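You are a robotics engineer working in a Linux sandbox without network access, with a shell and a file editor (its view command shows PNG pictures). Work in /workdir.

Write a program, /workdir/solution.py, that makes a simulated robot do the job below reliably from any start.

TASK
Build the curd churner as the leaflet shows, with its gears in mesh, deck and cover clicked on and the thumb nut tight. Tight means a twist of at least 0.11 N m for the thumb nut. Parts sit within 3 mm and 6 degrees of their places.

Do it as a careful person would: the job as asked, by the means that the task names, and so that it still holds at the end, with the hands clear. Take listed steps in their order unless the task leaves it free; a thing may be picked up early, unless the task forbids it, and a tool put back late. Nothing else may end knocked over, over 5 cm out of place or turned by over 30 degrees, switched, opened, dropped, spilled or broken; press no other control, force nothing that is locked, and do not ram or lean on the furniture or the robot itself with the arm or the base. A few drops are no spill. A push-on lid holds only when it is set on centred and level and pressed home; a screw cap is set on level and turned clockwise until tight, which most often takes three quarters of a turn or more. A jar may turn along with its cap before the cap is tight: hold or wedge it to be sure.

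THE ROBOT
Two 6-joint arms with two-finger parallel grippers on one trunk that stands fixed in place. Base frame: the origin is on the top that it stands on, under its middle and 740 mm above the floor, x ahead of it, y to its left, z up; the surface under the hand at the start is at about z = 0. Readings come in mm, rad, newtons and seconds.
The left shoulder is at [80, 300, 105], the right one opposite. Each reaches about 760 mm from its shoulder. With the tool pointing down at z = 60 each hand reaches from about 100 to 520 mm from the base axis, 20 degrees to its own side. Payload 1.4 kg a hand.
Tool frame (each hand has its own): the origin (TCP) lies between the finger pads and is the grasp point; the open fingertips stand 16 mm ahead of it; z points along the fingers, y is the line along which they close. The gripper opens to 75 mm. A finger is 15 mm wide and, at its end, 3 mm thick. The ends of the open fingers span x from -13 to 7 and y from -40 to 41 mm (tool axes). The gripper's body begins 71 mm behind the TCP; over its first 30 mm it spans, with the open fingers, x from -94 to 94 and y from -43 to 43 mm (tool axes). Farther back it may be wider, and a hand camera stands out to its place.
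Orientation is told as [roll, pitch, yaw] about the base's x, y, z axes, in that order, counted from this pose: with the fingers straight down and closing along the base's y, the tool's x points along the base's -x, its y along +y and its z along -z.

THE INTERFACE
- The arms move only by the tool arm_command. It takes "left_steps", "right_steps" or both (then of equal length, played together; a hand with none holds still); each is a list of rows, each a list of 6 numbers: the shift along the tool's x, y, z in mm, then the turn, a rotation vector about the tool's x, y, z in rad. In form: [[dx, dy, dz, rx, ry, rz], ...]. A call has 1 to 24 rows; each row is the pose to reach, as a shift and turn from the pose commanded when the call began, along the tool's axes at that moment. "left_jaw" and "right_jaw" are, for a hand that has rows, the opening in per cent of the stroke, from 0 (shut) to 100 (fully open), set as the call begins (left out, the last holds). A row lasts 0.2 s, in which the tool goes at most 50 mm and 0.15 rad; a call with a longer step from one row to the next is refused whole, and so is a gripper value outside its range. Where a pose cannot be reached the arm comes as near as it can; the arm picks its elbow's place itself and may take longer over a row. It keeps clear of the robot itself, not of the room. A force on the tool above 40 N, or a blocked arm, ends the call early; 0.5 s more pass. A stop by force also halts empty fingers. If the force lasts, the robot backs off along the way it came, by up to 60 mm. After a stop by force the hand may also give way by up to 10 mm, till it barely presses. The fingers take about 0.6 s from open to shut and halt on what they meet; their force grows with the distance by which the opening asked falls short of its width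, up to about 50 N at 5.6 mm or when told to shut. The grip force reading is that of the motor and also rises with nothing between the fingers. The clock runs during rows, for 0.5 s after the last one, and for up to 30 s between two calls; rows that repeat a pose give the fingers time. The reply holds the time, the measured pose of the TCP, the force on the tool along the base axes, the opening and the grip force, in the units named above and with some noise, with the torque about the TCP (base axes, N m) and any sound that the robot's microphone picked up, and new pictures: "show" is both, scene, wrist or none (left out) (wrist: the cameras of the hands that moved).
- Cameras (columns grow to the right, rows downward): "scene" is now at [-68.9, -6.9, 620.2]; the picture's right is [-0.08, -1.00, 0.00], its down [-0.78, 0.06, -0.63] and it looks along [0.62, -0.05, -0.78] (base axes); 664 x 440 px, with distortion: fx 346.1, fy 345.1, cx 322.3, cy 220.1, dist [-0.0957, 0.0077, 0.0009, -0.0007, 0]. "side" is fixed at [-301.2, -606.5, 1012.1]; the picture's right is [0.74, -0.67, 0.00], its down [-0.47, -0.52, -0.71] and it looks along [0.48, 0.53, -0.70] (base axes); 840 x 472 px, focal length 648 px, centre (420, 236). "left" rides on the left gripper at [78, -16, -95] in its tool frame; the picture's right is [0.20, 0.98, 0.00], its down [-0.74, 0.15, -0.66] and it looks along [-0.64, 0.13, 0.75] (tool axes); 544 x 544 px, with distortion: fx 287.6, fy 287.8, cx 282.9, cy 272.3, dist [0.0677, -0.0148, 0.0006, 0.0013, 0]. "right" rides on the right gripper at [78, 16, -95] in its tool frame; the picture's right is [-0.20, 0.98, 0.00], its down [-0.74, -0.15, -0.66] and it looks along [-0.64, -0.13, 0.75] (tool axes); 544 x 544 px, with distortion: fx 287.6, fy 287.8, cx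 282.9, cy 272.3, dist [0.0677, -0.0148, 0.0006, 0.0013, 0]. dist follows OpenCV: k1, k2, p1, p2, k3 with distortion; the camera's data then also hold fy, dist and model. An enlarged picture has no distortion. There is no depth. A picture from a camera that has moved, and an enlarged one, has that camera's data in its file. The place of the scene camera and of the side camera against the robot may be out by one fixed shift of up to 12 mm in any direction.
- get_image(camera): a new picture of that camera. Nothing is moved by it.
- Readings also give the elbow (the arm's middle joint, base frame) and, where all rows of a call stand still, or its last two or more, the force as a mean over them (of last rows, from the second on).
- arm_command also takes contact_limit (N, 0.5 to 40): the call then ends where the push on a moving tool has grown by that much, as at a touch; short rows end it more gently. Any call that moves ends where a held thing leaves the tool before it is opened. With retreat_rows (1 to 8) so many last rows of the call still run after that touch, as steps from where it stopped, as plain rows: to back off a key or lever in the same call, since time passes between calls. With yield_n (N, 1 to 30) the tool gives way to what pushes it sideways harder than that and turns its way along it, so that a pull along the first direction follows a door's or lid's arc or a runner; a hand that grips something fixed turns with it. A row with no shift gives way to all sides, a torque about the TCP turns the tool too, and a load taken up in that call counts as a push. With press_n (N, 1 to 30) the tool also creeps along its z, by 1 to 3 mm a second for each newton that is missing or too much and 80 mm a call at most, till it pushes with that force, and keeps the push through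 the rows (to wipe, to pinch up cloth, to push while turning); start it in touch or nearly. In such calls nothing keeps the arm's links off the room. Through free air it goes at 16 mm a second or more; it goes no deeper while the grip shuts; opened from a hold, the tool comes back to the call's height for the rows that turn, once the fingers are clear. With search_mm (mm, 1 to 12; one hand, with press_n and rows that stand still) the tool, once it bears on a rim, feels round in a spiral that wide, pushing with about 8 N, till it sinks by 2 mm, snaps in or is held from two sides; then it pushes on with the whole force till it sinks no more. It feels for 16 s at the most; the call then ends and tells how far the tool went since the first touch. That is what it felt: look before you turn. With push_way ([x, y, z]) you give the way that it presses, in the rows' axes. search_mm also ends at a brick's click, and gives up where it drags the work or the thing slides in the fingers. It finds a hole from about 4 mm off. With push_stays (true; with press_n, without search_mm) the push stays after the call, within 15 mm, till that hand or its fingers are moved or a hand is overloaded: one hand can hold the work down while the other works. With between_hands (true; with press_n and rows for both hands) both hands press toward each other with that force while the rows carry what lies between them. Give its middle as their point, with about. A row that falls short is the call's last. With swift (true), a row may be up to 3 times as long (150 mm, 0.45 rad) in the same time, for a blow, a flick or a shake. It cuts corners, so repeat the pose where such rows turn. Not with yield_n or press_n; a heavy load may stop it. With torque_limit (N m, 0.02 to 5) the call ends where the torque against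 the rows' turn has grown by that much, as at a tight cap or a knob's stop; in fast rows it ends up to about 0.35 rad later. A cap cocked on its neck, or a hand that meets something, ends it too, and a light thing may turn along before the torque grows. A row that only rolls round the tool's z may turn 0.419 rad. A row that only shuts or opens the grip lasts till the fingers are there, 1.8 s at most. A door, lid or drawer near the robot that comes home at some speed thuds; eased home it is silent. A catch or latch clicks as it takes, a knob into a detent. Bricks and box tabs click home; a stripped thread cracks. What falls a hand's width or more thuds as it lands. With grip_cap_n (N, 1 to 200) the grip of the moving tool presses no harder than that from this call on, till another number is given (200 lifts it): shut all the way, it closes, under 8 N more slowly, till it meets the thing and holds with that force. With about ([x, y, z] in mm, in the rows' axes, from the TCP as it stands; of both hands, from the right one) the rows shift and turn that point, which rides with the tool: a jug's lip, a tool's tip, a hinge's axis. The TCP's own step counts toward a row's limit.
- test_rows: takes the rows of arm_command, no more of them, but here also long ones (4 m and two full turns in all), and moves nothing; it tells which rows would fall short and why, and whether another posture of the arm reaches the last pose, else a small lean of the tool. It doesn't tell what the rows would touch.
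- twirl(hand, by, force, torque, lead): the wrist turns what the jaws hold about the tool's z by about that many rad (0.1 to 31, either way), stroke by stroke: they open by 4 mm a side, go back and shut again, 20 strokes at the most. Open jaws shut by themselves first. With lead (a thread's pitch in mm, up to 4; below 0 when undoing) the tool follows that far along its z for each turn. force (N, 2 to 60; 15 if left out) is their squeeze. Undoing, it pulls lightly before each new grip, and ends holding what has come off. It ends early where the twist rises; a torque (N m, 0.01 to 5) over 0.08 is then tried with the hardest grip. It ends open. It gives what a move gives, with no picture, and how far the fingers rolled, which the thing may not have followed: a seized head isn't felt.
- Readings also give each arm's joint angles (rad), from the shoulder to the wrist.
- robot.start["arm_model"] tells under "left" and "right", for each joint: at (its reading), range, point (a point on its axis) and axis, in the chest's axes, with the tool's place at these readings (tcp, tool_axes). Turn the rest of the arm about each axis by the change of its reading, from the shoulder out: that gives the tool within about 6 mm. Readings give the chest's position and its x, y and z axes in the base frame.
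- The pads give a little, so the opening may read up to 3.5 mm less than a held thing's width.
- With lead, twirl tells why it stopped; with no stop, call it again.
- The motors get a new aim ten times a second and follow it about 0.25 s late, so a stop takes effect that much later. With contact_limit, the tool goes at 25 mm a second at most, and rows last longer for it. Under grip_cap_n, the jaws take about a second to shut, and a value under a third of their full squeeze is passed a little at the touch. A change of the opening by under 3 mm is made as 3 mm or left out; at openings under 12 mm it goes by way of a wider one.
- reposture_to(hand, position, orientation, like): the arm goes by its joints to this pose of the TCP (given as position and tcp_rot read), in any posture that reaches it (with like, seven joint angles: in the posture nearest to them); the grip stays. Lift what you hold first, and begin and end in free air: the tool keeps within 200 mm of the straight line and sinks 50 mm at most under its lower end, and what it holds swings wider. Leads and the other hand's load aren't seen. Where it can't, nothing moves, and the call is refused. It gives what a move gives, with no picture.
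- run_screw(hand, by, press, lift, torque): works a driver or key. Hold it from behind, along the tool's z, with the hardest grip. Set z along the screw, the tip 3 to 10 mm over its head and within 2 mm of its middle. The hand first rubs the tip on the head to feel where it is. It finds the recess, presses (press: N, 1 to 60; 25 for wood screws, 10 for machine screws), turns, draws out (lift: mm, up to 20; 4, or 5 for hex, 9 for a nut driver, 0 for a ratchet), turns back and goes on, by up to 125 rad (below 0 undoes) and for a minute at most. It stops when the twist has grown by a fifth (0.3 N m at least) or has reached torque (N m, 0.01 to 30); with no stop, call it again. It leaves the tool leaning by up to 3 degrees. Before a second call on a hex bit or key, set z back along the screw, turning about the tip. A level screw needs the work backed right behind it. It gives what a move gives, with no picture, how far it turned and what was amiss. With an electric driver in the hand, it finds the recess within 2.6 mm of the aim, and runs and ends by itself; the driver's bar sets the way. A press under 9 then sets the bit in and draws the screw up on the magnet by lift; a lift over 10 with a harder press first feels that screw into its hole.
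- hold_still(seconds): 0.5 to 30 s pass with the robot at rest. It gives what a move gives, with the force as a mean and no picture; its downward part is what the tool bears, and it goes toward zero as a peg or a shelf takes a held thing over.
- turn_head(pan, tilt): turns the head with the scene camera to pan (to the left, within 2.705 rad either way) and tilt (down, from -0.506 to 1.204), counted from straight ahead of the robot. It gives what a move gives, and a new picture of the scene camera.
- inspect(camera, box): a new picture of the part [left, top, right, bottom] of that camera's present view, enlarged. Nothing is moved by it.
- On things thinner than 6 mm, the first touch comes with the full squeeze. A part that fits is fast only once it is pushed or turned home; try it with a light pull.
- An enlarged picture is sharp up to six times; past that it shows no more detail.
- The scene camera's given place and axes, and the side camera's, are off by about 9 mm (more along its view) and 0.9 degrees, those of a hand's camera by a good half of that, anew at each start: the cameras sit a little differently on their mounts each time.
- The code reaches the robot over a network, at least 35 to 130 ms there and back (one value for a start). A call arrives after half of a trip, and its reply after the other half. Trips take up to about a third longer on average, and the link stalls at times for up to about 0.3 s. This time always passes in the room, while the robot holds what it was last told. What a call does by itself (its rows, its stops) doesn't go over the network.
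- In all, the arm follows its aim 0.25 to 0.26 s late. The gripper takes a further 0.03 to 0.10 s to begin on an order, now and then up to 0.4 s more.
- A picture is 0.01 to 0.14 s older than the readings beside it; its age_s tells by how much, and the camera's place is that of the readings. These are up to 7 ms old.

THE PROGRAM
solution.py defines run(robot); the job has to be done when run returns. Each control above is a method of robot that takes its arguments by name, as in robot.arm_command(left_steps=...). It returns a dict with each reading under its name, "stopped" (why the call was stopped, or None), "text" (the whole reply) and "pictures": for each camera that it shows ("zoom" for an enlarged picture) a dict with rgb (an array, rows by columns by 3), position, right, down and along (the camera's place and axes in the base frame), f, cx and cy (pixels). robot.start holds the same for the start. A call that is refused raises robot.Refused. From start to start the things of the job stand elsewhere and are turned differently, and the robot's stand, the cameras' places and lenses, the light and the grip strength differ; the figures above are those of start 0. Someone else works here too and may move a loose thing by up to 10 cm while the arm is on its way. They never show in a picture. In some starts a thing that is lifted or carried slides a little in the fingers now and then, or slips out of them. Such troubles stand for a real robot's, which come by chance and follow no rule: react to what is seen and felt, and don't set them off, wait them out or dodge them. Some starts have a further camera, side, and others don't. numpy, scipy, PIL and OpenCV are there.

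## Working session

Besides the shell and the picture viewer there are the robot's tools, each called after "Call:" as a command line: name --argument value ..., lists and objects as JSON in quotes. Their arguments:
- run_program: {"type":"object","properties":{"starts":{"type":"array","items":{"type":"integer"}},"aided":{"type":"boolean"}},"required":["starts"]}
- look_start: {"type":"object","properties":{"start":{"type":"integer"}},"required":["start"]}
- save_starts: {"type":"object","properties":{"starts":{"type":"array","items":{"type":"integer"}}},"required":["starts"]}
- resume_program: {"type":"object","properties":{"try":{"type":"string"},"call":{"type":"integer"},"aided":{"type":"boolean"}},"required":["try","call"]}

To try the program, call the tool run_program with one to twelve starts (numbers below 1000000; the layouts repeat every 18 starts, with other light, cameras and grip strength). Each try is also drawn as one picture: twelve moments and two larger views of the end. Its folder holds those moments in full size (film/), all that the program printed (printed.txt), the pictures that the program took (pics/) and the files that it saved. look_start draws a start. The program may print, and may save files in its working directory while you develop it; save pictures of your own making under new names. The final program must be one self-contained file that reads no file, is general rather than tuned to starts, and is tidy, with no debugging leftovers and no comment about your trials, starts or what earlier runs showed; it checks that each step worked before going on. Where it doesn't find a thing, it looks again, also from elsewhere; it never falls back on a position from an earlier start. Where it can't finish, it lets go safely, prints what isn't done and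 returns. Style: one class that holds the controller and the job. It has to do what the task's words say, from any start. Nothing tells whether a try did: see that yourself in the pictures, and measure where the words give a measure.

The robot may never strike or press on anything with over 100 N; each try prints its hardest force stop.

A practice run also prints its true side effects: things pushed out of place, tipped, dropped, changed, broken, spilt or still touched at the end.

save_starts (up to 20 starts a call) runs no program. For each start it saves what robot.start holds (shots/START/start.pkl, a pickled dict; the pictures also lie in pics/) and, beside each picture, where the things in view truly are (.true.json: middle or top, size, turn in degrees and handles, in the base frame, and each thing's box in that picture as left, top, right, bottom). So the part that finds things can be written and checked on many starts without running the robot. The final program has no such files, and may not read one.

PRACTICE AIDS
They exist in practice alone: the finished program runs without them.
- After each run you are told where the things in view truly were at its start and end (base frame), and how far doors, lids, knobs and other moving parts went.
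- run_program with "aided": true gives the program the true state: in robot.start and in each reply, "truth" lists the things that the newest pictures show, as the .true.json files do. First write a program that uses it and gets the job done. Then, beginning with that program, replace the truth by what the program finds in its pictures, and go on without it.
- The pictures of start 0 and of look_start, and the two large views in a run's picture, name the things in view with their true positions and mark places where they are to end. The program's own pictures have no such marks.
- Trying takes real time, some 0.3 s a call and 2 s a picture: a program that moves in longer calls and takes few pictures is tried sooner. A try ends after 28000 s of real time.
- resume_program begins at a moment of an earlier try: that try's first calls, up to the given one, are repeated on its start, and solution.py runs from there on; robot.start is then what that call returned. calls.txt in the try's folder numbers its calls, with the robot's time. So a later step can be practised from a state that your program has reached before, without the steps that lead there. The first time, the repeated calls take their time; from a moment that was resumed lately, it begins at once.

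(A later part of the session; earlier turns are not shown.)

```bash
        self.drive(arm, arm.joints + arm.sag + np.outer([0.2, 0.4, 0.6, 0.8, 1, 1, 1, 0.6, 0.3, 0.1], lead))
        self.note('press', force)  # dev
        forget(arm, force / 20)

    # Seeing

    def enlarge(self, camera, box):
        """An enlarged picture of a box, given in shares of the camera's view."""
        size = np.tile(self.lenses[camera]['rgb'].shape[1::-1], 2)
        return self.ask('inspect', camera=camera, box=np.round(box * size).astype(int).tolist())['pictures']['zoom']

    def zoom(self, camera, sights, margin):
        """An enlarged picture around some lines of sight (camera axes), with a margin in radians."""
        lens = self.lenses[camera]
        size = np.array(lens['rgb'].shape[1::-1])
        matrix = np.array([[lens['f'], 0, lens['cx']], [0, lens.get('fy', lens['f']), lens['cy']], [0, 0, 1]])
        flat = np.clip(sights[:, :2] / np.maximum(sights[:, 2:], 1e-3), -1.3, 1.3)
        pixels = cv2.projectPoints(np.c_[flat, np.ones(len(flat))], np.zeros(3), np.zeros(3), matrix,
                                   np.array(lens.get('dist', np.zeros(5)), float))[0][:, 0]
        low, high = (pixels.min(0) - margin * lens['f']) / size, (pixels.max(0) + margin * lens['f']) / size
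        half = np.clip((high - low).max(), 1 / 6, 1) / 2
        centre = np.clip((low + high) / 2, half, 1 - half)
        return self.enlarge(camera, np.r_[centre - half, centre + half])

    def mosaic(self, camera, lefts, tops, share, focal):
        boxes = [np.array([left, top, left + share, top + share]) for top in tops for left in lefts]
        return stitched([self.enlarge(camera, box) for box in boxes], focal)

    def panorama(self):
        """A sharp view of the whole work top."""
        return as_view(self.mosaic('scene', np.linspace(0, 0.7, 4), (0.29, 0.53), 0.3, 1100), self.head)

    def scene_view(self, things):
        points = np.concatenate([carry(thing.pose, thing.shape.points) for thing in things])
        return as_view(self.zoom('scene', carry(inverse(self.head.pose), points), 0.03), self.head)

    def hand_view(self, arm, thing, rig=None, margin=0.04):
        """A hand's view of a thing; its camera stands fixed unless a rig is given."""
        rig = rig or rig_at(self.tool(arm) @ true_mount(arm))
        doubt = 0 if rig.info is None else np.trace(np.linalg.inv(rig.info)[3:, 3:]) ** 0.5
        sights = carry(inverse(rig.pose) @ thing.pose, thing.kind.hull)
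        return as_view(self.zoom(arm.hand, sights, margin + 2 * doubt), rig)

    def hand_rig(self, arm):
        """The hand's camera, as loose as the arm's errors are in doubt."""
        forget(arm, 0.05)
        camera, slopes = camera_slopes(arm, arm.joints)
        return rig_at(camera, np.linalg.inv(slopes @ arm.doubt @ slopes.T), slopes=slopes)

    def things(self, *but):
        churner = [self.jar] + [step.part for step in self.steps if step.part] if self.jar else []
        return [thing for thing in churner + self.loose + self.pegs if not any(thing is other for other in but)]

    def obstacles(self, *but):
        room = [body(STOCK, self.board.pose), body(TRUNK, frame()),
                body(BACKDROP, self.board.pose @ frame((0, 160, -BOARD_TOP), turn(-X * 0.5)))]
        feet = [body(FOOT, base_shift(arm) @ frame(arm.points[0] * [1, 1, 0])) for arm in self.arms]
        return self.things(*but) + room + feet

    def blinds(self, *but):
        """All that may hide something: the things, and the robot itself."""
        hands = [blind(shape, self.tool(arm)) for arm in self.arms
                 for shape in (fingers(arm.opening, FINGER), HOUSING, BRACKET)]
        return self.things(*but) + hands + [blind(limbs(arm)) for arm in self.arms]

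    def casing(self):
        """The jar with what is clicked onto it, as one kind of thing."""
        parts = [body(JAR, frame())] + [body(step.kind, step.seat) for step in self.steps if step.part and step.clicks]
        shape = merged(parts, frame())
        return Record(**{**vars(JAR), 'shape': shape, 'hull': shape.points, 'mark': (0, 0, 45 if parts[1:] else 6)})

    def place_jar(self, pose):
        self.jar = body(JAR, levelled(pose, BOARD_TOP))
        for step in self.steps:
            if step.part:
                step.part.pose = self.jar.pose @ step.seat

    def missing(self):
        """The kinds of the things whose places are not known, one for each thing."""
        counts = [sum(step.kind is kind and not step.part for step in self.steps) + (kind is JAR and not self.jar)
                  - sum(thing.kind is kind for thing in self.loose) for kind in SOUGHT]
        return [kind for kind, count in zip(SOUGHT, counts) for _ in range(count)]

    def get_bearings(self):
        """Turn the head to the work, and set its camera right by the board. Returns its view of the work top."""
        self.take(self.ask('turn_head', pan=0.08, tilt=0.98))
        self.lenses['scene'], self.head = self.reply['pictures']['scene'], None
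        view = self.panorama()
        self.head, rough, fits = view.rig, find_board(view), []
        for shift in (0, -7, 7, -14):
            board = loosen(body(BOARD, frame(shift * X) @ rough), [200, 200, 0.01], [0.001, 0.001, 20])
            self.head.pose = view.read
            loosen(self.head, 10, 0.9)
            settle([view], [board], (12, 10, 8, 6, 5, 4, 3, 2, 1.5, 1, 1))
            fits.append((agreement(view, board)[0], board, self.head.pose))
        share, board, self.head.pose = max(fits, key=lambda fit: fit[0])
        self.note('board', share)  # dev
        if share < 0.25:
            raise Trouble('the work board is not seen')
        self.board, self.head.info, board.info = board, None, None
        self.pegs = [body(PEG, board.pose @ frame((*peg, 0))) for peg in PEGS]
        return view

    def survey(self, view, fallen):
        """Seek the missing things in a view of the work top; after trouble, also as they may lie after a fall."""
        masks, free = colour_masks(view, self.board), work_area(view)
        for sought in self.missing():
            blinds = self.blinds(*self.pegs)
            for part in blinds:
                free &= 1 - cv2.dilate(silhouette(view, part), np.ones((7, 7)))
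            looks = self.casing() if sought is JAR else sought
            share, thing = best_candidate(view, looks, masks[sought.colour] & free, self.board, blinds, fallen)
            self.note('found', sought.name, share, *([] if thing is None else [middle(thing), np.degrees(tilt_of(thing.pose))]))  # dev
            if share > 0.5 and sought is JAR:
                self.place_jar(thing.pose)
            elif share > 0.5:
                self.loose.append(thing)
        self.show([view], self.things(), 'survey', 0)  # dev

    def search(self):
        """Seek what the head does not see with the hands' cameras."""
        for bearing in (-0.4, 0.4, -1.1):
            for arm in self.arms:
                if self.missing() and arm.held is None:
                    place = arm.points[0] * [1, 1, 0] + turn(Z * bearing * arm.side) @ [200, 0, 190]
                    self.travel(arm, eased(arm, pointing(place, bearing * arm.side)), 75)
                    picture = self.mosaic(arm.hand, (0, 0.45), (0, 0.45), 0.55, 520)
                    self.survey(as_view(picture, rig_at(self.tool(arm) @ true_mount(arm))), True)
                    self.park(arm)
        if self.missing():
            raise Trouble('the %s is not found' % self.missing()[0].name)

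    def find_fingers(self, arm):
        """Learn how the hand's camera sits on the hand from where it sees the open fingers."""
        mount, slopes = true_mount(arm), np.eye(len(arm.errors))[MOUNT]
        rig = rig_at(mount, np.linalg.inv(arm.doubt[MOUNT, MOUNT]))
        tips, sight = body(kind('fingers', fingers(75), []), frame()), unit(TIP * Z - mount[:3, 3])
        view = as_view(self.zoom(arm.hand, carry(inverse(mount), fingers(75, FINGER[3:]).points), 0.1), rig)
        seen = matches(view, tips, [frame(sight * depth) for depth in range(-16, 17, 4)], 16, (), 0.8)
        share = place_camera(view, tips, seen[:5], FINE)
        self.show([view], [tips], 'fingers', offset(rig.pose, mount) * [1, 1, 1, 57, 57, 57])  # dev
        if share > 0.5:
            learn(arm, slopes, offset(rig.pose, mount), rig.doubt)
        return share > 0.5

    def find_arm(self, arm):
        """Learn an arm's errors from where its camera sees everything on the board."""
        world = body(kind('world', merged([self.board, *self.things()], self.board.pose), []), self.board.pose)
        world.kind.hull, rig = JAR.hull, self.hand_rig(arm)
        view = as_view(self.enlarge(arm.hand, np.array([0, 0, 1, 1])), rig)
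        hand = [blind(fingers(arm.opening, FINGER), self.tool(arm))]
        draws = np.random.default_rng(0).normal(size=(30, 6)) @ np.linalg.cholesky(np.linalg.inv(rig.info)).T
        poses = [rig.guess @ inverse(nudged(rig.guess, draw)) @ world.pose for draw in [np.zeros(6), *draws]]
        seen = matches(view, world, poses, 35, hand, 3)
        share = place_camera(view, world, seen[:5], (10, 8, 6, 5, 4, 3, *FINE[:6]), riders=hand)
        hand = [blind(hand[0].shape, rig.pose @ inverse(true_mount(arm)))]
        settle([view], [loosen(world, 0.7, 0.15)], FINE[3:], hand)
        self.show([view], [world], 'world', offset(rig.pose, rig.guess) * [1, 1, 1, 57, 57, 57], hand)  # dev
        if share > 0.55:
            learn(arm, rig.slopes, offset(rig.pose, rig.guess), rig.doubt)
        return share > 0.55

    def get_ready(self):
        """Clear the view, find everything, and learn how each arm differs from its readings."""
        for arm in self.arms:
            for x, y in ((380, 300), (300, 500), (150, 550)):
                joints = joints_for(arm, pointing([x, y * arm.side, 175], np.arctan2((y - 300) * arm.side, x - 80), 0.3))
                self.reposture(arm, joints)
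                self.jaws(arm, 75)
                if self.find_fingers(arm):
                    break
            else:
                raise Trouble('the %s hand does not see its fingers' % arm.hand)
            self.park(arm)
        self.survey(self.get_bearings(), False)
        centre = (self.jar or self.board).pose[:3, 3]
        for arm in self.arms:
            way, seen = unit((centre - arm.points[0]) * [1, 1, 0]), 0
            for back, height, yaw in ((60, 170, 0), (60, 140, 0.8), (60, 140, -0.8), (120, 170, -0.4), (120, 170, 0.4),
                                      (170, 150, 0)):
                if seen < 3:
                    tool = pointing(centre - back * way + height * Z, np.arctan2(way[1], way[0]) + yaw, 0.2)
                    self.swing(arm, readings_for(arm, eased(arm, tool), arm.joints))
                    seen += self.find_arm(arm)
            if not seen:
                raise Trouble('the %s hand does not find its place' % arm.hand)
            self.park(arm)
        self.search()

    def check_grip(self, arm):
        """Measure how the held thing sits between the fingers. Returns it."""
        thing, tool = arm.held, self.tool(arm)
        if arm.opening < arm.width - 5:
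            raise Trouble('the %s has slipped out of the hand' % thing.kind.name)
        pinch, axis = carry(arm.grip, arm.pinch), arm.grip[:3, 2]
        thing.pose = tool @ frame(-pinch[1] * Y) @ spin(np.cross(axis, unit(axis * [1, 0, 1])), pinch) @ arm.grip
        across, axis = tool[:3, 1], thing.pose[:3, 2]
        site = frame(carry(thing.pose, arm.pinch), np.c_[np.cross(across, axis), across, axis])
        expected, blinds, fits = thing.pose, self.blinds(thing), []
        for reach, slide, angles in ((6, 2, np.linspace(-0.12, 0.12, 5)), (18, 8, np.linspace(-0.48, 0.48, 13))):
            thing.pose = expected
            loosen(thing, [slide, 0.25, slide], [0.5, 2 * slide, 5], site)
            view = self.hand_view(arm, thing, margin=reach / 150)
            poses = [site @ spin(Y * angle) @ inverse(site) @ expected for angle in angles]
            seen = matches(view, thing, poses, reach, blinds, 0.6)[:slide // 2]
            fits.append((place_thing(view, thing, seen, FINE, blinds), thing.pose, thing.doubt))
            if fits[-1][0] > 0.52:
                break
        (share, thing.pose, thing.doubt), thing.info = max(fits, key=lambda fit: fit[0]), None
        self.record([arm], [view], None, (), [thing], blinds)  # dev
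        self.show([view], [thing], 'grip', offset(inverse(tool) @ thing.pose, arm.grip) * [1, 1, 1, 57, 57, 57], blinds)  # dev
        if share < 0.35:
            thing.pose, arm.chances = expected, 0
            raise Trouble('the %s is not seen in the hand' % thing.kind.name)
        arm.grip = inverse(tool) @ thing.pose
        return thing

    def look(self, arms, thing, parts=(), reach=8):
        """Measure a resting thing, made of the given parts, and what the first hand holds; learn the arms' errors."""
        held = [self.check_grip(arms[0])] if arms[0].held else []
        blinds, flat = self.blinds(thing, *parts), tilt_of(thing.pose) < 0.03 and thing.pose[2, 3] < BOARD_TOP + 3
        before = thing.pose = levelled(thing.pose, ground(self.board, thing.pose[:3, 3])) if flat else thing.pose
        loosen(thing, [2, 2, 0.1 if flat else 1.5], [0.05, 0.05, 3] if flat else 5, frame(middle(thing)))
        turned = [spin(Z * angle, middle(thing)) for angle in (0, -0.06, 0.06)]
        scene = self.scene_view([thing, *held])
        share = place_thing(scene, thing, [before], FINE[3:], blinds)
        if share < 0.65:
            seen = matches(scene, thing, [pose @ before for pose in turned], reach, blinds)
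            share = place_thing(scene, thing, [thing.pose, *seen], FINE[2:], blinds)
        if share < 0.4 or agreement(scene, thing, blinds)[1] < 25:
            thing.pose, share = before, 0
        views, fixed = [self.hand_view(arm, thing, self.hand_rig(arm)) for arm in arms], body(thing.kind, thing.pose)
        rigs, covered = [view.rig for view in views], any(part.kind is DECK for part in held)
        for view in views[covered:]:
            seen = matches(view, fixed, [pose @ fixed.pose for pose in turned], reach, blinds, 0.8)
            place_camera(view, fixed, [fixed.pose, *seen[:2]], FINE[2:], blinds)
        for part in held:
            if covered:
                outside = [Record(**{**vars(view), 'rig': rig_at(view.rig.pose)}) for view in [scene, *views[1:]]]
                seen = loosen(body(part.kind, part.pose), 3, 1)
                settle(outside, [seen], (5, 4, 3, *FINE[:5]), self.blinds(part))
                rigs[0].pose = seen.pose @ inverse(part.pose) @ rigs[0].guess
            part.info, part.rides = np.linalg.inv(part.doubt), rigs[0]
            part.guess, part.pose = part.pose, rigs[0].pose @ inverse(rigs[0].guess) @ part.pose
        views += [scene] if held or share else []
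        settle(views, [thing, *held], FINE[2:], blinds)
        if thing.kind.aliases:
            resolve_aliases(views, thing, FINE[3:], blinds)
        self.record(arms, views, thing, parts, held, blinds)  # dev
        self.show(views, [thing, *held], 'look', np.r_[offset(rigs[0].pose, rigs[0].guess) * [1, 1, 1, 57, 57, 57], offset(thing.pose, before)[[0, 1, 2, 5]] * [1, 1, 1, 57]], blinds)  # dev
        for part in (thing, *held):
            part.info = part.rides = None
        if support(views, thing, blinds) < 0.38:
            raise Trouble('the %s is not where it was' % thing.kind.name)
        for arm, rig in zip(arms, rigs):
            learn(arm, rig.slopes, offset(rig.pose, rig.guess), rig.doubt)
        for part in held:
            arms[0].grip = inverse(self.tool(arms[0])) @ part.pose

    def look_at_jar(self, arm):
        whole, other = body(self.casing(), self.jar.pose), self.other(arm)
        parts = [self.jar] + [step.part for step in self.steps if step.part and step.clicks]
        self.look([arm] + [other] * other.watching, whole, parts)
        self.place_jar(whole.pose)

    def check_seat(self, arm, step):
        """Measure how a step's part sits on the churner, with the other hand watching.

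        Returns how high it is above its seat, or None if it is not seen there."""
        self.look_at_jar(arm)
        seated, blinds = body(step.kind, self.jar.pose @ step.seat), self.blinds(step.part)
        views = [self.hand_view(each, seated, margin=0.08) for each in (arm, self.other(arm))]
        views.append(self.scene_view([seated]))
        turns = np.linspace(-step.stray, step.stray, 2 * int(step.stray / 0.06) + 1)
        guesses = sorted((body(step.kind, seated.pose @ spin(Z * angle)) for angle in turns),
                         key=lambda guess: -support(views, guess, blinds))[:3]
        guesses += [body(step.kind, raised(seated.pose, gate.height)) for gate in step.gates]
        for guess in guesses:
            settle(views, [loosen(guess, [0.3, 0.3, 2], [0.3, 0.3, 3])], FINE, blinds)
        shares = [support(views, guess, blinds) for guess in guesses]
        best = inverse(seated.pose) @ guesses[np.argmax(shares)].pose
        self.show(views, [guesses[np.argmax(shares)]], 'seat', np.r_[offset(best, frame()) * [1, 1, 1, 57, 57, 57], np.array(shares) * 100], blinds)  # dev
        if max(shares) < 0.35:
            return None
        step.seat = step.seat @ spin(Z * yaw_of(best))
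        self.place_jar(self.jar.pose)
        return best[2, 3]

    # Planning

    def seats(self, step):
        """The poses that a part may have in its seat, and what speaks against each."""
        yaws, costs = step.yaws, np.zeros(len(step.yaws))
        if step.kind is SMALL_GEAR:
            beater = next(other for other in self.steps if other.place[:2] == step.place[:2])
            costs = 30 * np.abs(wrapped(yaws - yaw_of(beater.seat), np.pi / 2))
        if step.kind is CRANK:
            yaws = yaws + wrapped(yaw_of(self.big_gear().seat), np.pi / 3)
        return np.array([self.jar.pose @ frame(step.place, turn(Z * yaw)) for yaw in yaws]), costs

    def big_gear(self):
        return next(step for step in self.steps if step.kind is BIG_GEAR)

    def restings(self, thing):
        """Poses in which a thing may be let go on the board, the more upright the better, and their costs."""
        spots = carry(self.board.pose, [(x, y, 0) for x in range(-320, 321, 20) for y in range(-100, 101, 20)])
        others, tilt, goals, costs = self.obstacles(thing), tilt_of(thing.pose), [], []
        room = np.minimum(gaps(spots + 8 * Z, others), gaps(spots + 50 * Z, others) - 20)
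        leans = [(lean, 8 * lean) for lean in np.radians(np.arange(0, thing.kind.drop + 1, 15))]
        leans += [(tilt - 1.3, 20)] * (tilt > 2.3) + [(tilt, 40)] * (0.8 < tilt < 2.6)
        for arm in self.arms:
            ways = (arm.points[0] - spots) * [1, 1, 0]
            worth = 150 / np.clip(room, 1, 90) + ((np.linalg.norm(ways, axis=1) - 280) / 110) ** 2
            for _ in range(3):
                best = worth.argmin()
                for lean, cost in leans:
                    poses = resting_poses(thing, spots[best], lean)
                    averted = (1 - poses[:, :3, 2] @ unit(ways[best])) * (lean > 0.8)
                    crowded = np.array([gaps(carry(pose, thing.kind.hull[::7]), others).min() < 8 for pose in poses])
                    goals.append(poses[~crowded])
                    costs.append((cost + worth[best] + 12 * averted)[~crowded])
                worth[np.linalg.norm(spots - spots[best], axis=1) < 70] = 1e3
        return np.concatenate(goals), np.concatenate(costs)

    def best_carry(self, thing, grips, goals, costs, lift, last):
        """The best arm and grip to carry a thing to one of some goals, if there is any; the last plan is favoured."""
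        others, picks, plans = self.obstacles(thing), thing.pose @ grips.poses, []
        for arm in self.arms:
            picking = burden(arm, picks, grips.widths + 16, others, [thing, self.board], grips.costs)
            if last:
                likeness = (picks[:, :3, :3] * last.tool[:3, :3]).sum((1, 2))
                picking += 2 * np.sqrt(np.maximum(3 - likeness, 0)) + 8 * (arm is not last.arm)
            slope, down = (goals[:, 2, :3] @ grips.poses[:, :3, axis].T for axis in (1, 2))
            goal, grip = np.nonzero(np.isfinite(picking) & (np.abs(slope) < 0.2) & (down < -0.45))
            places = goals[goal] @ grips.poses[grip]
            total = picking[grip] + costs[goal] + strain(arm, raised(places, lift))
            total = burden(arm, places, grips.widths[grip] + 8, others, [self.board], total)
            if np.isfinite(total).any():
                grip = grip[total.argmin()]
                plans.append(Record(cost=total.min(), arm=arm, thing=thing, grip=grips.poses[grip], tool=picks[grip],
                                    width=grips.widths[grip], pinch=grips.pinches[grip]))
        return min(plans, key=lambda plan: plan.cost, default=None)

    def plan(self, things, step, last=None):
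        """The best way to carry one of some things into its seat; failing that, to where it can be taken better."""
        for final in (True, False):
            plans = [self.best_carry(thing, grips_of(thing, True), *self.seats(step), step.over, last) if final else
                     self.best_carry(thing, grips_of(thing, False), *self.restings(thing), 30, last)
                     for thing in things if not final or tilt_of(thing.pose) < 0.8]
            if any(plans):
                return Record(**vars(min(filter(None, plans), key=lambda plan: plan.cost)), final=final)
        raise Trouble('there is no way to take the %s' % step.kind.name)

    def best_goal(self, arm, goals, costs, lift):
        """Of some poses for the held thing, the one that suits the arm best."""
        tools = goals @ inverse(arm.grip)
        costs = burden(arm, tools, np.full(len(tools), arm.width + 8), self.obstacles(arm.held), [self.board],
                       costs + strain(arm, raised(tools, lift)))
        if not np.isfinite(costs).any():
            arm.chances = 0
            raise Trouble('the %s cannot be put in place as it is held' % arm.held.kind.name)
        return goals[costs.argmin()]

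    # Handling the parts

    def fetch(self, step):
        """Take up a part for a step. Returns the arm that holds it."""
        plan = self.plan([thing for thing in self.loose if thing.kind is step.kind], step)
        thing, self.heard = plan.thing, ''
        for _ in range(3):
            self.note('STEP', step.kind.name, plan.arm.hand, plan.final, plan.cost, plan.width, np.degrees(tilt_of(plan.grip @ spin(X * np.pi))))  # dev
            last, other = plan, self.other(plan.arm)
            if not other.watching or other.side * (thing.pose[1, 3] - self.jar.pose[1, 3]) > -40:
                self.park(other)
            self.travel(plan.arm, above(plan.tool, thing), plan.width + 16)
            self.look([plan.arm], thing)
            plan = self.plan([thing], step, last)
            if plan.arm is last.arm and plan.width == last.width and np.linalg.norm(offset(plan.tool, last.tool)[3:]) < 0.4:
                break
        else:
            raise Trouble('no grip on the %s settles' % thing.kind.name)
        arm = plan.arm
        self.glide(arm, above(plan.tool, thing))
        self.glide(arm, raised(plan.tool, 4))
        self.look([arm], thing)
        tool = min((thing.pose @ alias @ plan.grip for alias in [frame(), *thing.kind.aliases]),
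                   key=lambda tool: np.linalg.norm(offset(tool, plan.tool)[3:]))
        pinch = carry(inverse(plan.grip), plan.pinch)
        self.home_in(arm, tool, pinch, (0.8, 0.8, 0.8, 0.02, 0.02, 0.03))
        self.jaws(arm, 0)
        self.note('gripped', arm.opening, plan.width)  # dev
        if abs(arm.opening + 1.5 - plan.width) > 3.5:
            raise Trouble('the fingers have missed the %s' % thing.kind.name)
        arm.held, arm.grip, arm.width = thing, inverse(self.tool(arm)) @ thing.pose, plan.width
        arm.pinch, arm.chances = carry(inverse(thing.pose) @ tool, pinch), 2 * plan.final
        self.glide(arm, raised(self.tool(arm), 20))
        self.check_grip(arm)
        return arm

    def release(self, arm, thing, opening):
        arm.held = None
        self.drive(arm, [arm.joints + arm.sag] * 4, opening=opening)
        self.glide(arm, above(self.tool(arm), thing))

    def set_down(self, arm):
        """Put the held thing on a free spot of the board, as upright as the arm can."""
        thing = arm.held
        thing.pose = self.tool(arm) @ arm.grip
        goal = self.best_goal(arm, *self.restings(thing), 30)
        self.note('SETDOWN', goal[:3, 3], np.degrees(tilt_of(goal)))  # dev
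        self.park(self.other(arm))
        self.travel(arm, raised(goal, 25) @ inverse(arm.grip))
        self.glide(arm, raised(goal, 4) @ inverse(arm.grip))
        self.glide(arm, raised(goal, -2.5) @ inverse(arm.grip), 2, free=False)
        thing.pose = goal
        self.release(arm, thing, arm.width + 16)
        if tilt_of(goal) > 0.1:
            self.take_stock()

    def offered(self, arm, step, height, mouth=(0, 0, 0), aside=0.0, tilt=0.0, yaw=0.0):
        """The tool's pose that holds a part over its seat: shifted and tilted toward the arm, and turned."""
        part = raised(self.jar.pose @ step.seat, height)
        centre = carry(part, mouth)
        inward = unit((arm.points[0] - centre) * [1, 1, 0])
        return (frame(aside * inward) @ spin(tilt * np.cross(Z, inward), centre) @ spin(yaw * Z, centre) @ part
                @ inverse(arm.grip))

    def height(self, arm, step):
        """How high the held part is over its seat."""
        self.note('off', offset(self.tool(arm) @ arm.grip, self.jar.pose @ step.seat) * [1, 1, 1, 57, 57, 57])  # dev
        return (self.tool(arm) @ arm.grip)[2, 3] - (self.jar.pose @ step.seat)[2, 3]

    def line_up(self, arm, step, gate):
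        """Bring the held part just over a gate, by looking and correcting."""
        def goal():
            height = gate.height + 2.5 + gate.radius * gate.tilt
            return self.offered(arm, step, height, gate.mouth, gate.aside, gate.tilt)

        self.glide(arm, raised(goal(), 1), 5)
        for _ in range(3):
            self.look_at_jar(arm)
            mouth = carry(arm.grip, gate.mouth)
            miss = np.linalg.norm((carry(goal(), mouth) - carry(self.tool(arm), mouth))[:2])
            self.home_in(arm, goal(), mouth)
            self.height(arm, step)  # dev
            if miss < 3:
                break

    def enter(self, arm, step, gate):
        """Lower the held part through a gate under a light push."""
        dip = gate.radius * gate.tilt
        rows = [(height, gate.aside, 1, 0, push) for height, push in ((dip + 1, 0), (dip - 0.5, 0), (-1, 0.5), (-2, 1))]
        if gate.tilt:
            rows += [(-2 - 2 * part, gate.aside - (gate.aside + 3) * part, 1, 0, 2 + part)
                     for part in np.linspace(0, 1, 5)]
            rows += [(-4 - 2 * part, 3 * part - 3, 1 - part, 0, 3 - part) for part in (0.2, 0.4, 0.6, 0.8, 1)]
        else:
            rows += [(-3.5, 0, 0, 0, 1.5), (-5, 0, 0, 0, 1.5)]
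        if gate.twist:
            rows += [(-5, 0, 0, part, 2) for part in (0.5, 1, 0.5, 0, -0.5, -1, -0.5, 0)]
        tools = [self.offered(arm, step, max(gate.height + height, -0.5), gate.mouth, aside, tilt * gate.tilt,
                              yaw * gate.twist) for height, aside, tilt, yaw, _ in rows]
        lead = lead_for_push(arm, arm.joints, carry(self.tool(arm) @ arm.grip, gate.mouth))
        self.follow(arm, readings_for(arm, np.array(tools), arm.joints), False, np.outer([row[-1] for row in rows], lead))

    def insert(self, arm, step):
        """Bring the held part into its seat; a click or the depth that it reaches tells that it is there."""
        step.seat = inverse(self.jar.pose) @ self.best_goal(arm, *self.seats(step), step.over)
        self.travel(arm, self.offered(arm, step, step.over + 4))
        self.watch(self.other(arm))
        if step.over > step.gates[0].height + 15:
            self.look_at_jar(arm)
            self.glide(arm, self.offered(arm, step, step.over))
        gates, last = step.gates, step.gates[-1].height
        for _ in range(5 + len(gates)):
            self.line_up(arm, step, gates[0])
            self.enter(arm, step, gates[0])
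            if self.height(arm, step) < max(last - 3, last / 2) or step.clicks and len(gates) == 1:
                self.glide(arm, self.offered(arm, step, -1), 2.5, free=False)
                self.press(arm, step.push, (self.tool(arm) @ arm.grip)[:3, 3])
                if 'snap' in self.heard if step.clicks else self.height(arm, step) < 2:
                    return
            gates = [gate for gate in step.gates if gate.height < self.height(arm, step) + 3] or step.gates[-1:]
        raise Trouble('the %s does not go in' % step.kind.name)

    def mount(self, step, part):
        """Count a part as being in its seat."""
        step.part, part.pose = part, self.jar.pose @ step.seat
        self.loose = [thing for thing in self.loose if thing is not part]

    def advance(self, step):
        """Carry a step's part once: into its seat, or to where it can be taken better."""
        arm = next((arm for arm in self.arms if arm.held), None) or self.fetch(step)
        if not arm.chances:
            return self.set_down(arm)
        arm.chances -= 1
        self.insert(arm, step)
        self.mount(step, arm.held)
        if step.kind is NUT:
            arm.held = None
            return self.tighten(arm, step)
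        if step.kind is CRANK:
            step.seat = frame(step.place)
            self.glide(arm, self.offered(arm, step, 0), 3, free=False)
        self.release(arm, step.part, arm.width + 8)
        if (self.check_seat(arm, step) or 0) > 2.5 and not step.clicks:
            step.part = None
            raise Trouble('the %s sits too high' % step.kind.name)
        if step.kind is COVER:
            self.check_seat(arm, self.big_gear())

    def holds_on_nut(self, arm, step):
        """The poses in which an arm can hold the nut on its post, in clockwise order."""
        centre = carry(self.jar.pose @ step.seat, 8 * Z)
        way = centre - arm.points[0]
        tools = np.array([pointing(centre, np.arctan2(way[1], way[0]) + yaw, 0.46) @ frame(Z * (6 - TIP))
                          for yaw in np.linspace(1.3, -1.3, 41)])
        return tools[np.isfinite(strain(arm, tools))]

    def wind(self, arm, tool, centre, angles, **options):
        """Turn the nut clockwise from a pose of the tool, pressing on it so that the jar stays.

        Returns whether the turn was stopped, and the twist at its end."""
        tools = np.array([spin(-Z * angle, centre) @ tool for angle in angles])
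        path = readings_for(arm, tools[:max(1, np.isfinite(strain(arm, tools)).cumprod().sum())], arm.joints)
        pushes = np.array([11 * lead_for_push(arm, joints, centre) for joints in path])
        return self.follow(arm, path, False, pushes, **options), self.reply[arm.hand + '_wrist_torque'][2]

    def stroke(self, arm, step):
        """Grip the nut and run it down as far as the wrist goes; where it resists, twist it. Returns if it is tight."""
        tool, centre = self.tool(arm), carry(self.jar.pose @ step.seat, 8 * Z)
        self.follow(arm, [arm.joints] * 4, False, np.outer([0, 0, 6, 11], lead_for_push(arm, arm.joints, centre)),
                    opening=0)
        if abs(arm.opening - 24.6) > 1.5:
            raise Trouble('the fingers have missed the thumb nut')
        stopped, twist = self.wind(arm, tool, centre, np.arange(1, 22) * 0.125, torque_limit=0.15)
        turns = wrapped(yaw_of(tool @ inverse(self.tool(arm))) - 1) / (2 * np.pi) + 1 / (2 * np.pi)
        step.seat[2, 3] = max(step.seat[2, 3] - turns, step.place[2] - THREAD)
        self.note('stroke', turns, step.seat[2, 3], stopped, twist, self.tool(arm)[2, 3], arm.opening)  # dev
        if stopped or twist > 0.2:
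            tool = self.tool(arm)
            for count in range(1, 9):
                twist = self.wind(arm, tool, centre, 0.03 * (count + np.array([-0.5, 0, 0, 0])))[1]
                self.note('twist', twist)  # dev
                if twist > TIGHT or count > 1 and twist < 0.17:
                    break
        return twist > TIGHT

    def tighten(self, arm, step):
        """Turn the nut, which is between the fingers, stroke by stroke till it is tight."""
        for count in range(34):
            self.tight = self.stroke(arm, step)
            if self.tight:
                self.drive(arm, [arm.joints + arm.sag] * 2)
                self.release(arm, step.part, 38)
                return self.check_nut(arm, step)
            tools = self.holds_on_nut(arm, step)
            nearest = np.linalg.norm(tools - self.tool(arm), axis=(1, 2)).argmin()
            tools = tools[np.linspace(nearest, 0, nearest // 4 + 2).round().astype(int)]
            self.follow(arm, [arm.joints, *readings_for(arm, tools, arm.joints)], opening=38, swift=True)
            if count % 5 == 1:
                self.check_nut(arm, step)
                self.glide(arm, self.holds_on_nut(arm, step)[0])
        raise Trouble('the thumb nut does not get tight')

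    def check_nut(self, arm, step):
        """See how far the nut has come down its post."""
        step.seat[2, 3] += self.check_seat(arm, step) or 0
        if self.tight and step.seat[2, 3] > step.place[2] - THREAD + 2:
            self.tight = False
            raise Trouble('the thumb nut is stuck above its seat')

    def return_to_nut(self, step):
        arm = max(self.arms, key=lambda arm: len(self.holds_on_nut(arm, step)))
        self.travel(arm, above(self.holds_on_nut(arm, step)[0], step.part), 38)
        self.watch(self.other(arm))
        self.check_nut(arm, step)
        self.glide(arm, self.holds_on_nut(arm, step)[0])
        self.tighten(arm, step)

    # The job

    def take_stock(self, step=None):
        """Find the churner and the loose parts anew; the part of the given step may have stayed on the churner."""
        self.jar, self.loose = None, [arm.held for arm in self.arms if arm.held]
        for arm in self.arms:
            self.park(arm)
            if arm.held:
                arm.held.pose = self.tool(arm) @ arm.grip
        self.survey(self.panorama(), True)
        if step and step.seat is not None and self.jar and any(kind is step.kind for kind in self.missing()):
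            for arm in self.arms:
                self.watch(arm)
            height = self.check_seat(self.arms[0], step)
            if height is not None:
                self.loose.append(body(step.kind, raised(self.jar.pose @ step.seat, height)))
                if height < 2 and not step.clicks:
                    self.mount(step, self.loose[-1])
        self.search()

    def recover(self, step):
        """Let go of what is no longer carried, and see where everything is."""
        for arm in self.arms:
            if arm.held and step.clicks and 'snap' in self.heard:
                self.mount(step, arm.held)
                arm.held = None
            if not arm.held or arm.opening < arm.width - 5:
                arm.held = None
                self.jaws(arm, arm.opening + 14)
        self.take_stock(step)

    def carry_out(self, step):
        """Work at a step till it is done, picking up again after each trouble."""
        troubled = False
        for _ in range(9):
            try:
                if troubled:
                    self.recover(step)
                    troubled = False
                self.snap()  # dev
                if not step.part:
                    self.advance(step)
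                elif step.kind is NUT and not self.tight:
                    self.return_to_nut(step)
                if step.part and (step.kind is not NUT or self.tight):
                    return
            except Trouble as trouble:
                print('Trying again: %s.' % trouble)
                self.note('TROUBLE', str(trouble)[:110])  # dev
                troubled = True
        raise Trouble('the %s could not be fitted' % step.kind.name)

    def clear_away(self):
        """Put down what is held, and take the hands away."""
        for arm in self.arms:
            try:
                if arm.held and arm.opening > arm.width - 5:
                    self.set_down(arm)
                else:
                    arm.held = None
                    self.jaws(arm, arm.opening + 14)
                self.park(arm)
            except Trouble as trouble:
                print('The %s hand stays where it is: %s.' % (arm.hand, trouble))

    def build(self):
        try:
            if self.board is None:  # dev
                self.get_ready()
            for step in self.steps:
                self.carry_out(step)
            print('The churner is built and its thumb nut is tight.')
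        except Trouble as trouble:
            undone = [step.kind.name for step in self.steps if not step.part] + ['tightening the nut'] * (not self.tight)
            print('Giving up: %s. Not done: %s.' % (trouble, ', '.join(undone)))
        self.clear_away()
E
python - <<'E'
s=open('/workdir/kin.py').read()
s+='''

def lead_for_push(arm, joints, point):
    """By how much the joints' aims must lead them to push straight down through a point with one newton."""
    _, points, axes = chain(arm, joints)
    return -1e-3 * np.cross(axes, carry(inverse(base_shift(arm)), point) - points)[:, 2] / STIFFNESS
'''
s=s.replace("JOINTS = [0, 1, 3, 4, 5, 6]\n","JOINTS = [0, 1, 3, 4, 5, 6]\nSTIFFNESS = np.array([80, 80, 80, 10, 10, 10.0])  # N m for each rad that a joint trails its aim\nSTICTION = np.array([0.0055, 0.011, 0.008, 0.007, 0.0055, 0.0065])  # rad that it trails for friction\n")
open('/workdir/kin.py','w').write(s)
s=open('/workdir/job.py').read()
s=s.replace("STIFFNESS = np.array([80, 80, 80, 10, 10, 10.0])\nSTICTION = np.array([0.0055, 0.011, 0.008, 0.007, 0.0055, 0.0065])\n","")
open('/workdir/job.py','w').write(s)

s=open('/workdir/plan.py').read()
s=s.replace("(arm.limits[1, 3] - 0.1)","(arm.limits[1, 3] - 0.09)").replace("if excess < 0.01:","if excess < 0.005:").replace("(room > 0.06).all(-1)","(room > 0.1).all(-1)")
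a=s.index('def burden')
s=s[:a]+'''def burden(arm, tools, openings, things, close, so_far):
    """Add to some costs the strain of these poses and their nearness to things; the close ones may be nearer."""
    cost = so_far + strain(arm, tools)
    for opening in np.unique(openings):
        chosen, balls = np.flatnonzero(np.isfinite(cost) & (openings == opening)), hand_balls(arm, opening)
        gap = 3 * clearance(tools[chosen], balls, close) + 3
        gap[gap > 2] = np.minimum(gap[gap > 2], clearance(tools[chosen[gap > 2]], balls, things))
        cost[chosen] += np.where(gap > 2, 12 / np.clip(gap, 1, 15), np.inf)
    return cost


def above(tool, thing):
    """The tool raised till its fingertips are well clear of a thing."""
    top = carry(thing.pose, thing.kind.hull)[:, 2].max()
    return raised(tool, max(20, top + 16 - carry(tool, fingers(40).points)[:, 2].min()))
'''
open('/workdir/plan.py','w').write(s)

s=open('/workdir/find.py').read()
s=s.replace('''    """The grey board on the wooden top, roughly, and its tint."""''','''    """The grey board on the wooden top, roughly."""''').replace("    return best[1], np.median(tint[grey > 0], axis=0)\n","    return best[1]\n")
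s=s.replace('''def colour_masks(view, grey):
    red, yellow = (chroma(view) - grey).transpose(2, 0, 1)
''','''def work_area(view):
    """The pixels of a view that show the part of the top where the things of the job may lie."""
    pixels = np.stack(np.meshgrid(*map(np.arange, view.size)), -1)
    rays = np.dstack([(pixels - view.centre) / view.f, np.ones(pixels.shape[:2])]) @ view.rig.pose[:3, :3].T
    x, y, height = view.rig.pose[:3, 3] - 10 * Z
    reach = height / np.maximum(-rays[..., 2], 1e-3)
    return np.uint8((np.abs(x + reach * rays[..., 0] - 300) < 245) & (np.abs(y + reach * rays[..., 1] - 50) < 520))


def colour_masks(view, board):
    """Where a view shows each of the parts' colours, judged against the grey of the board."""
    spots = project(view, carry(board.pose, [(x, y, 0) for x in range(-360, 361, 20) for y in range(-130, 131, 20)]))
    columns, rows = spots[((spots > 0) & (spots < view.size)).all(1)].astype(int).T
    tint = chroma(view)
    red, yellow = (tint - (np.median(tint[rows, columns], axis=0) if len(rows) else 0)).transpose(2, 0, 1)
''')
s=s.replace('''def silhouette(view, thing, shape):
    mask = np.zeros(shape, np.uint8)
    for corners in np.round(project(view, carry(thing.pose, thing.shape.points))).astype(np.int32)[thing.shape.faces]:
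        cv2.fillConvexPoly(mask, corners, 1)
    return mask
''','''def silhouette(view, thing):
    mask, points = np.zeros(view.size[::-1], np.uint8), carry(thing.pose, thing.shape.points)
    ahead = carry(inverse(view.rig.pose), points)[thing.shape.faces, 2].min(1) > 15
    for corners in np.round(project(view, points)).astype(np.int32)[thing.shape.faces[ahead]]:
        cv2.fillConvexPoly(mask, corners, 1)
    return mask
''')
s=s.replace('''def candidates(view, kind, mask, board, blinds, fallen):
    """Fits of a kind of thing to the patches of its colour, as (agreement, body), the best first."""
    found = []
''','''def best_candidate(view, kind, mask, board, blinds, fallen):
    """The best fit of a kind of thing to any patch of its colour, as (agreement, body)."""
    fits = [(0.0, None)]
''')
s=s.replace('''        fits = []
        for index in np.argsort([-score''','''        for index in np.argsort([-score''').replace('''        found.append(max(fits, key=lambda fit: fit[0]))
    return sorted(found, key=lambda fit: -fit[0])
''','''    return max(fits, key=lambda fit: fit[0])
''')
s=s.replace('''def fit_resting(''','''def support(views, thing, blinds):
    """How well some views together bear out a thing."""
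    shares, counts = np.array([agreement(view, thing, blinds, 6) for view in views]).T
    return shares @ counts / (counts.sum() + 10)


def resolve_aliases(views, thing, reaches, blinds):
    """Of the poses that look almost alike, give a fitted thing the one that the views bear out best."""
    still = [Record(**{**vars(view), 'rig': rig_at(view.rig.pose)}) for view in views]
    fits = [(support(still, body(thing.kind, thing.pose @ alias), blinds), alias) for alias in [frame(), *thing.kind.aliases]]
    aliases = [alias for _, alias in sorted(fits, key=lambda fit: -fit[0])[:2]]
    rivals = [loosen(body(thing.kind, thing.pose @ alias), 1, 2) for alias in aliases]
    for rival in rivals:
        settle(still, [rival], reaches, blinds)
    best = np.argmax([support(still, rival, blinds) for rival in rivals])
    slopes = lever(rivals[best].pose[:3, 3], thing.pose[:3, 3])
    thing.pose, thing.guess, thing.info = rivals[best].pose, thing.guess @ aliases[best], slopes.T @ thing.info @ slopes
    settle(views, [thing], reaches, blinds)


def fit_resting(''')
open('/workdir/find.py','w').write(s)
E
python -c "import job"; cat geo.py | sed -n 1,25p
```

```text
# dev: parametric models and multi-view shape fit
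from vis import *
from kt import load
from tile import tile
import json
def blade(p,k):
    o=np.array([[2,p['b0']],[p['br']-p['bc'],p['b0']],[p['br']-.3*p['bc'],p['b0']+.3*p['bc']],[p['br'],p['b0']+p['bc']],[p['br'],p['b1']-1.2],[p['br']-.35,p['b1']-.2],[p['br']-1.3,p['b1']+.7],[2,p['b2']]])
    R=turn(Z*k*np.pi/2)
    return [np.c_[o[:,0],np.full(len(o),y),o[:,1]]@R.T for y in (p['bt'],-p['bt'])]
q=2**.5
M={}
M['beater']=(dict(hr=7.5,h1=16.1,h2=18.5,hr2=5,sr=4.05,s1=66.6,sq=2.8,s2=80.8,top=84,tq=1.4,br=15.85,b0=4.4,bc=3,b1=29.3,b2=36.2,bt=1),['top'],
  lambda p:mesh([lathe([(p['hr'],0),(p['hr'],p['h1']),(p['hr2'],p['h2'])]),lathe([(p['sr'],p['h2']),(p['sr'],p['s1'])],n=24),
     lathe([(p['sq']*q,p['s1']),(p['sq']*q,p['s2']),(p['tq']*q,p['top'])],n=4,phase=np.pi/4)]+[blade(p,k) for k in range(4)]))
M['small']=(dict(r0=9.8,w0=1.58,w1=1.4,r2=14,w2=.54,h=8,hr=7.5,top=17,sq=3.05,ph=0),['r2'],
  lambda p:mesh([[teeth(12,[(p['r0'],p['w0']),(12,p['w1']),(p['r2'],p['w2'])],z,p['ph']) for z in (0,p['h'])],lathe([(p['hr'],p['h']),(p['hr'],p['top'])]),[ring(p['sq']*q,p['top'],4,phase=np.pi/4)]]))
M['big']=(dict(r0=23.8,w0=1.6,w1=1.4,r2=28,w2=.54,h=8,hr=9,h1=35,hex=7.5,top=45,bore=4.2,ph=0,hp=.52),['r2','ph'],
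  lambda p:mesh([[teeth(26,[(p['r0'],p['w0']),(26,p['w1']),(p['r2'],p['w2'])],z,p['ph']) for z in (0,p['h'])],lathe([(p['hr'],p['h']),(p['hr'],p['h1'])]),lathe([(p['hex'],p['h1']),(p['hex'],p['top'])],n=6,phase=p['hp']),[ring(p['bore'],p['top'])]]))
M['crank']=(dict(r=12,h=10.8,hex=7.9,hp=.52,L=52.5,aw=6,a0=0,a1=6,kr=9,k1=8,nr=6,n1=10,n2=20,gr=9.3,g2=26,tr=5.4,top=30),['r','a0'],
  lambda p:mesh([lathe([(p['r'],0),(p['r'],p['h'])]),[ring(p['hex'],p['h'],6,phase=p['hp'])],[np.array([[10,-p['aw'],z],[p['L']-4,-p['aw'],z],[p['L']-4,p['aw'],z],[10,p['aw'],z]]) for z in (p['a0'],p['a1'])],
     lathe([(p['kr'],0),(p['kr'],p['k1']),(p['nr'],p['n1']),(p['nr']+.2,p['n1']+2),(p['gr'],p['n2']),(p['gr'],p['g2']),((p['gr']*.7+.3*p['tr']),p['g2']*.3+.7*p['top']),(p['tr'],p['top'])],at=(p['L'],0))]))
M['nut']=(dict(r=13,h=13,r2=11,top=15),['r'],lambda p:mesh([lathe([(p['r'],0),(p['r'],p['h']),(p['r2'],p['top'])])]))
M['deck']=(dict(a=54,b=50,r=24,h=30.3,w=2.7,fl=10.6,px=14,pr=3.9,p1=56.8,tr=3.2,top=66.5,hx=-20.2,hy=18,hr=4.3),['a'],
  lambda p:mesh([[rounded(p['a']-i,p['b']-i,p['r']-i,z) for i,z in((0,0),(0,p['h']),(p['w'],p['h']),(p['w'],p['fl']))],lathe([(p['pr'],p['fl']),(p['pr'],p['p1']),(p['tr'],p['p1']+.8),(p['tr'],p['top'])],n=24,at=(p['px'],0))]+[[ring(p['hr'],p['fl'],at=(p['hx'],s*p['hy']))] for s in(1,-1)]))
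M['cover']=(dict(a=54,b=50,r=24,z0=4,z1=7,px=14,br=15,top=18,ir=9.4),['a','top'],
```

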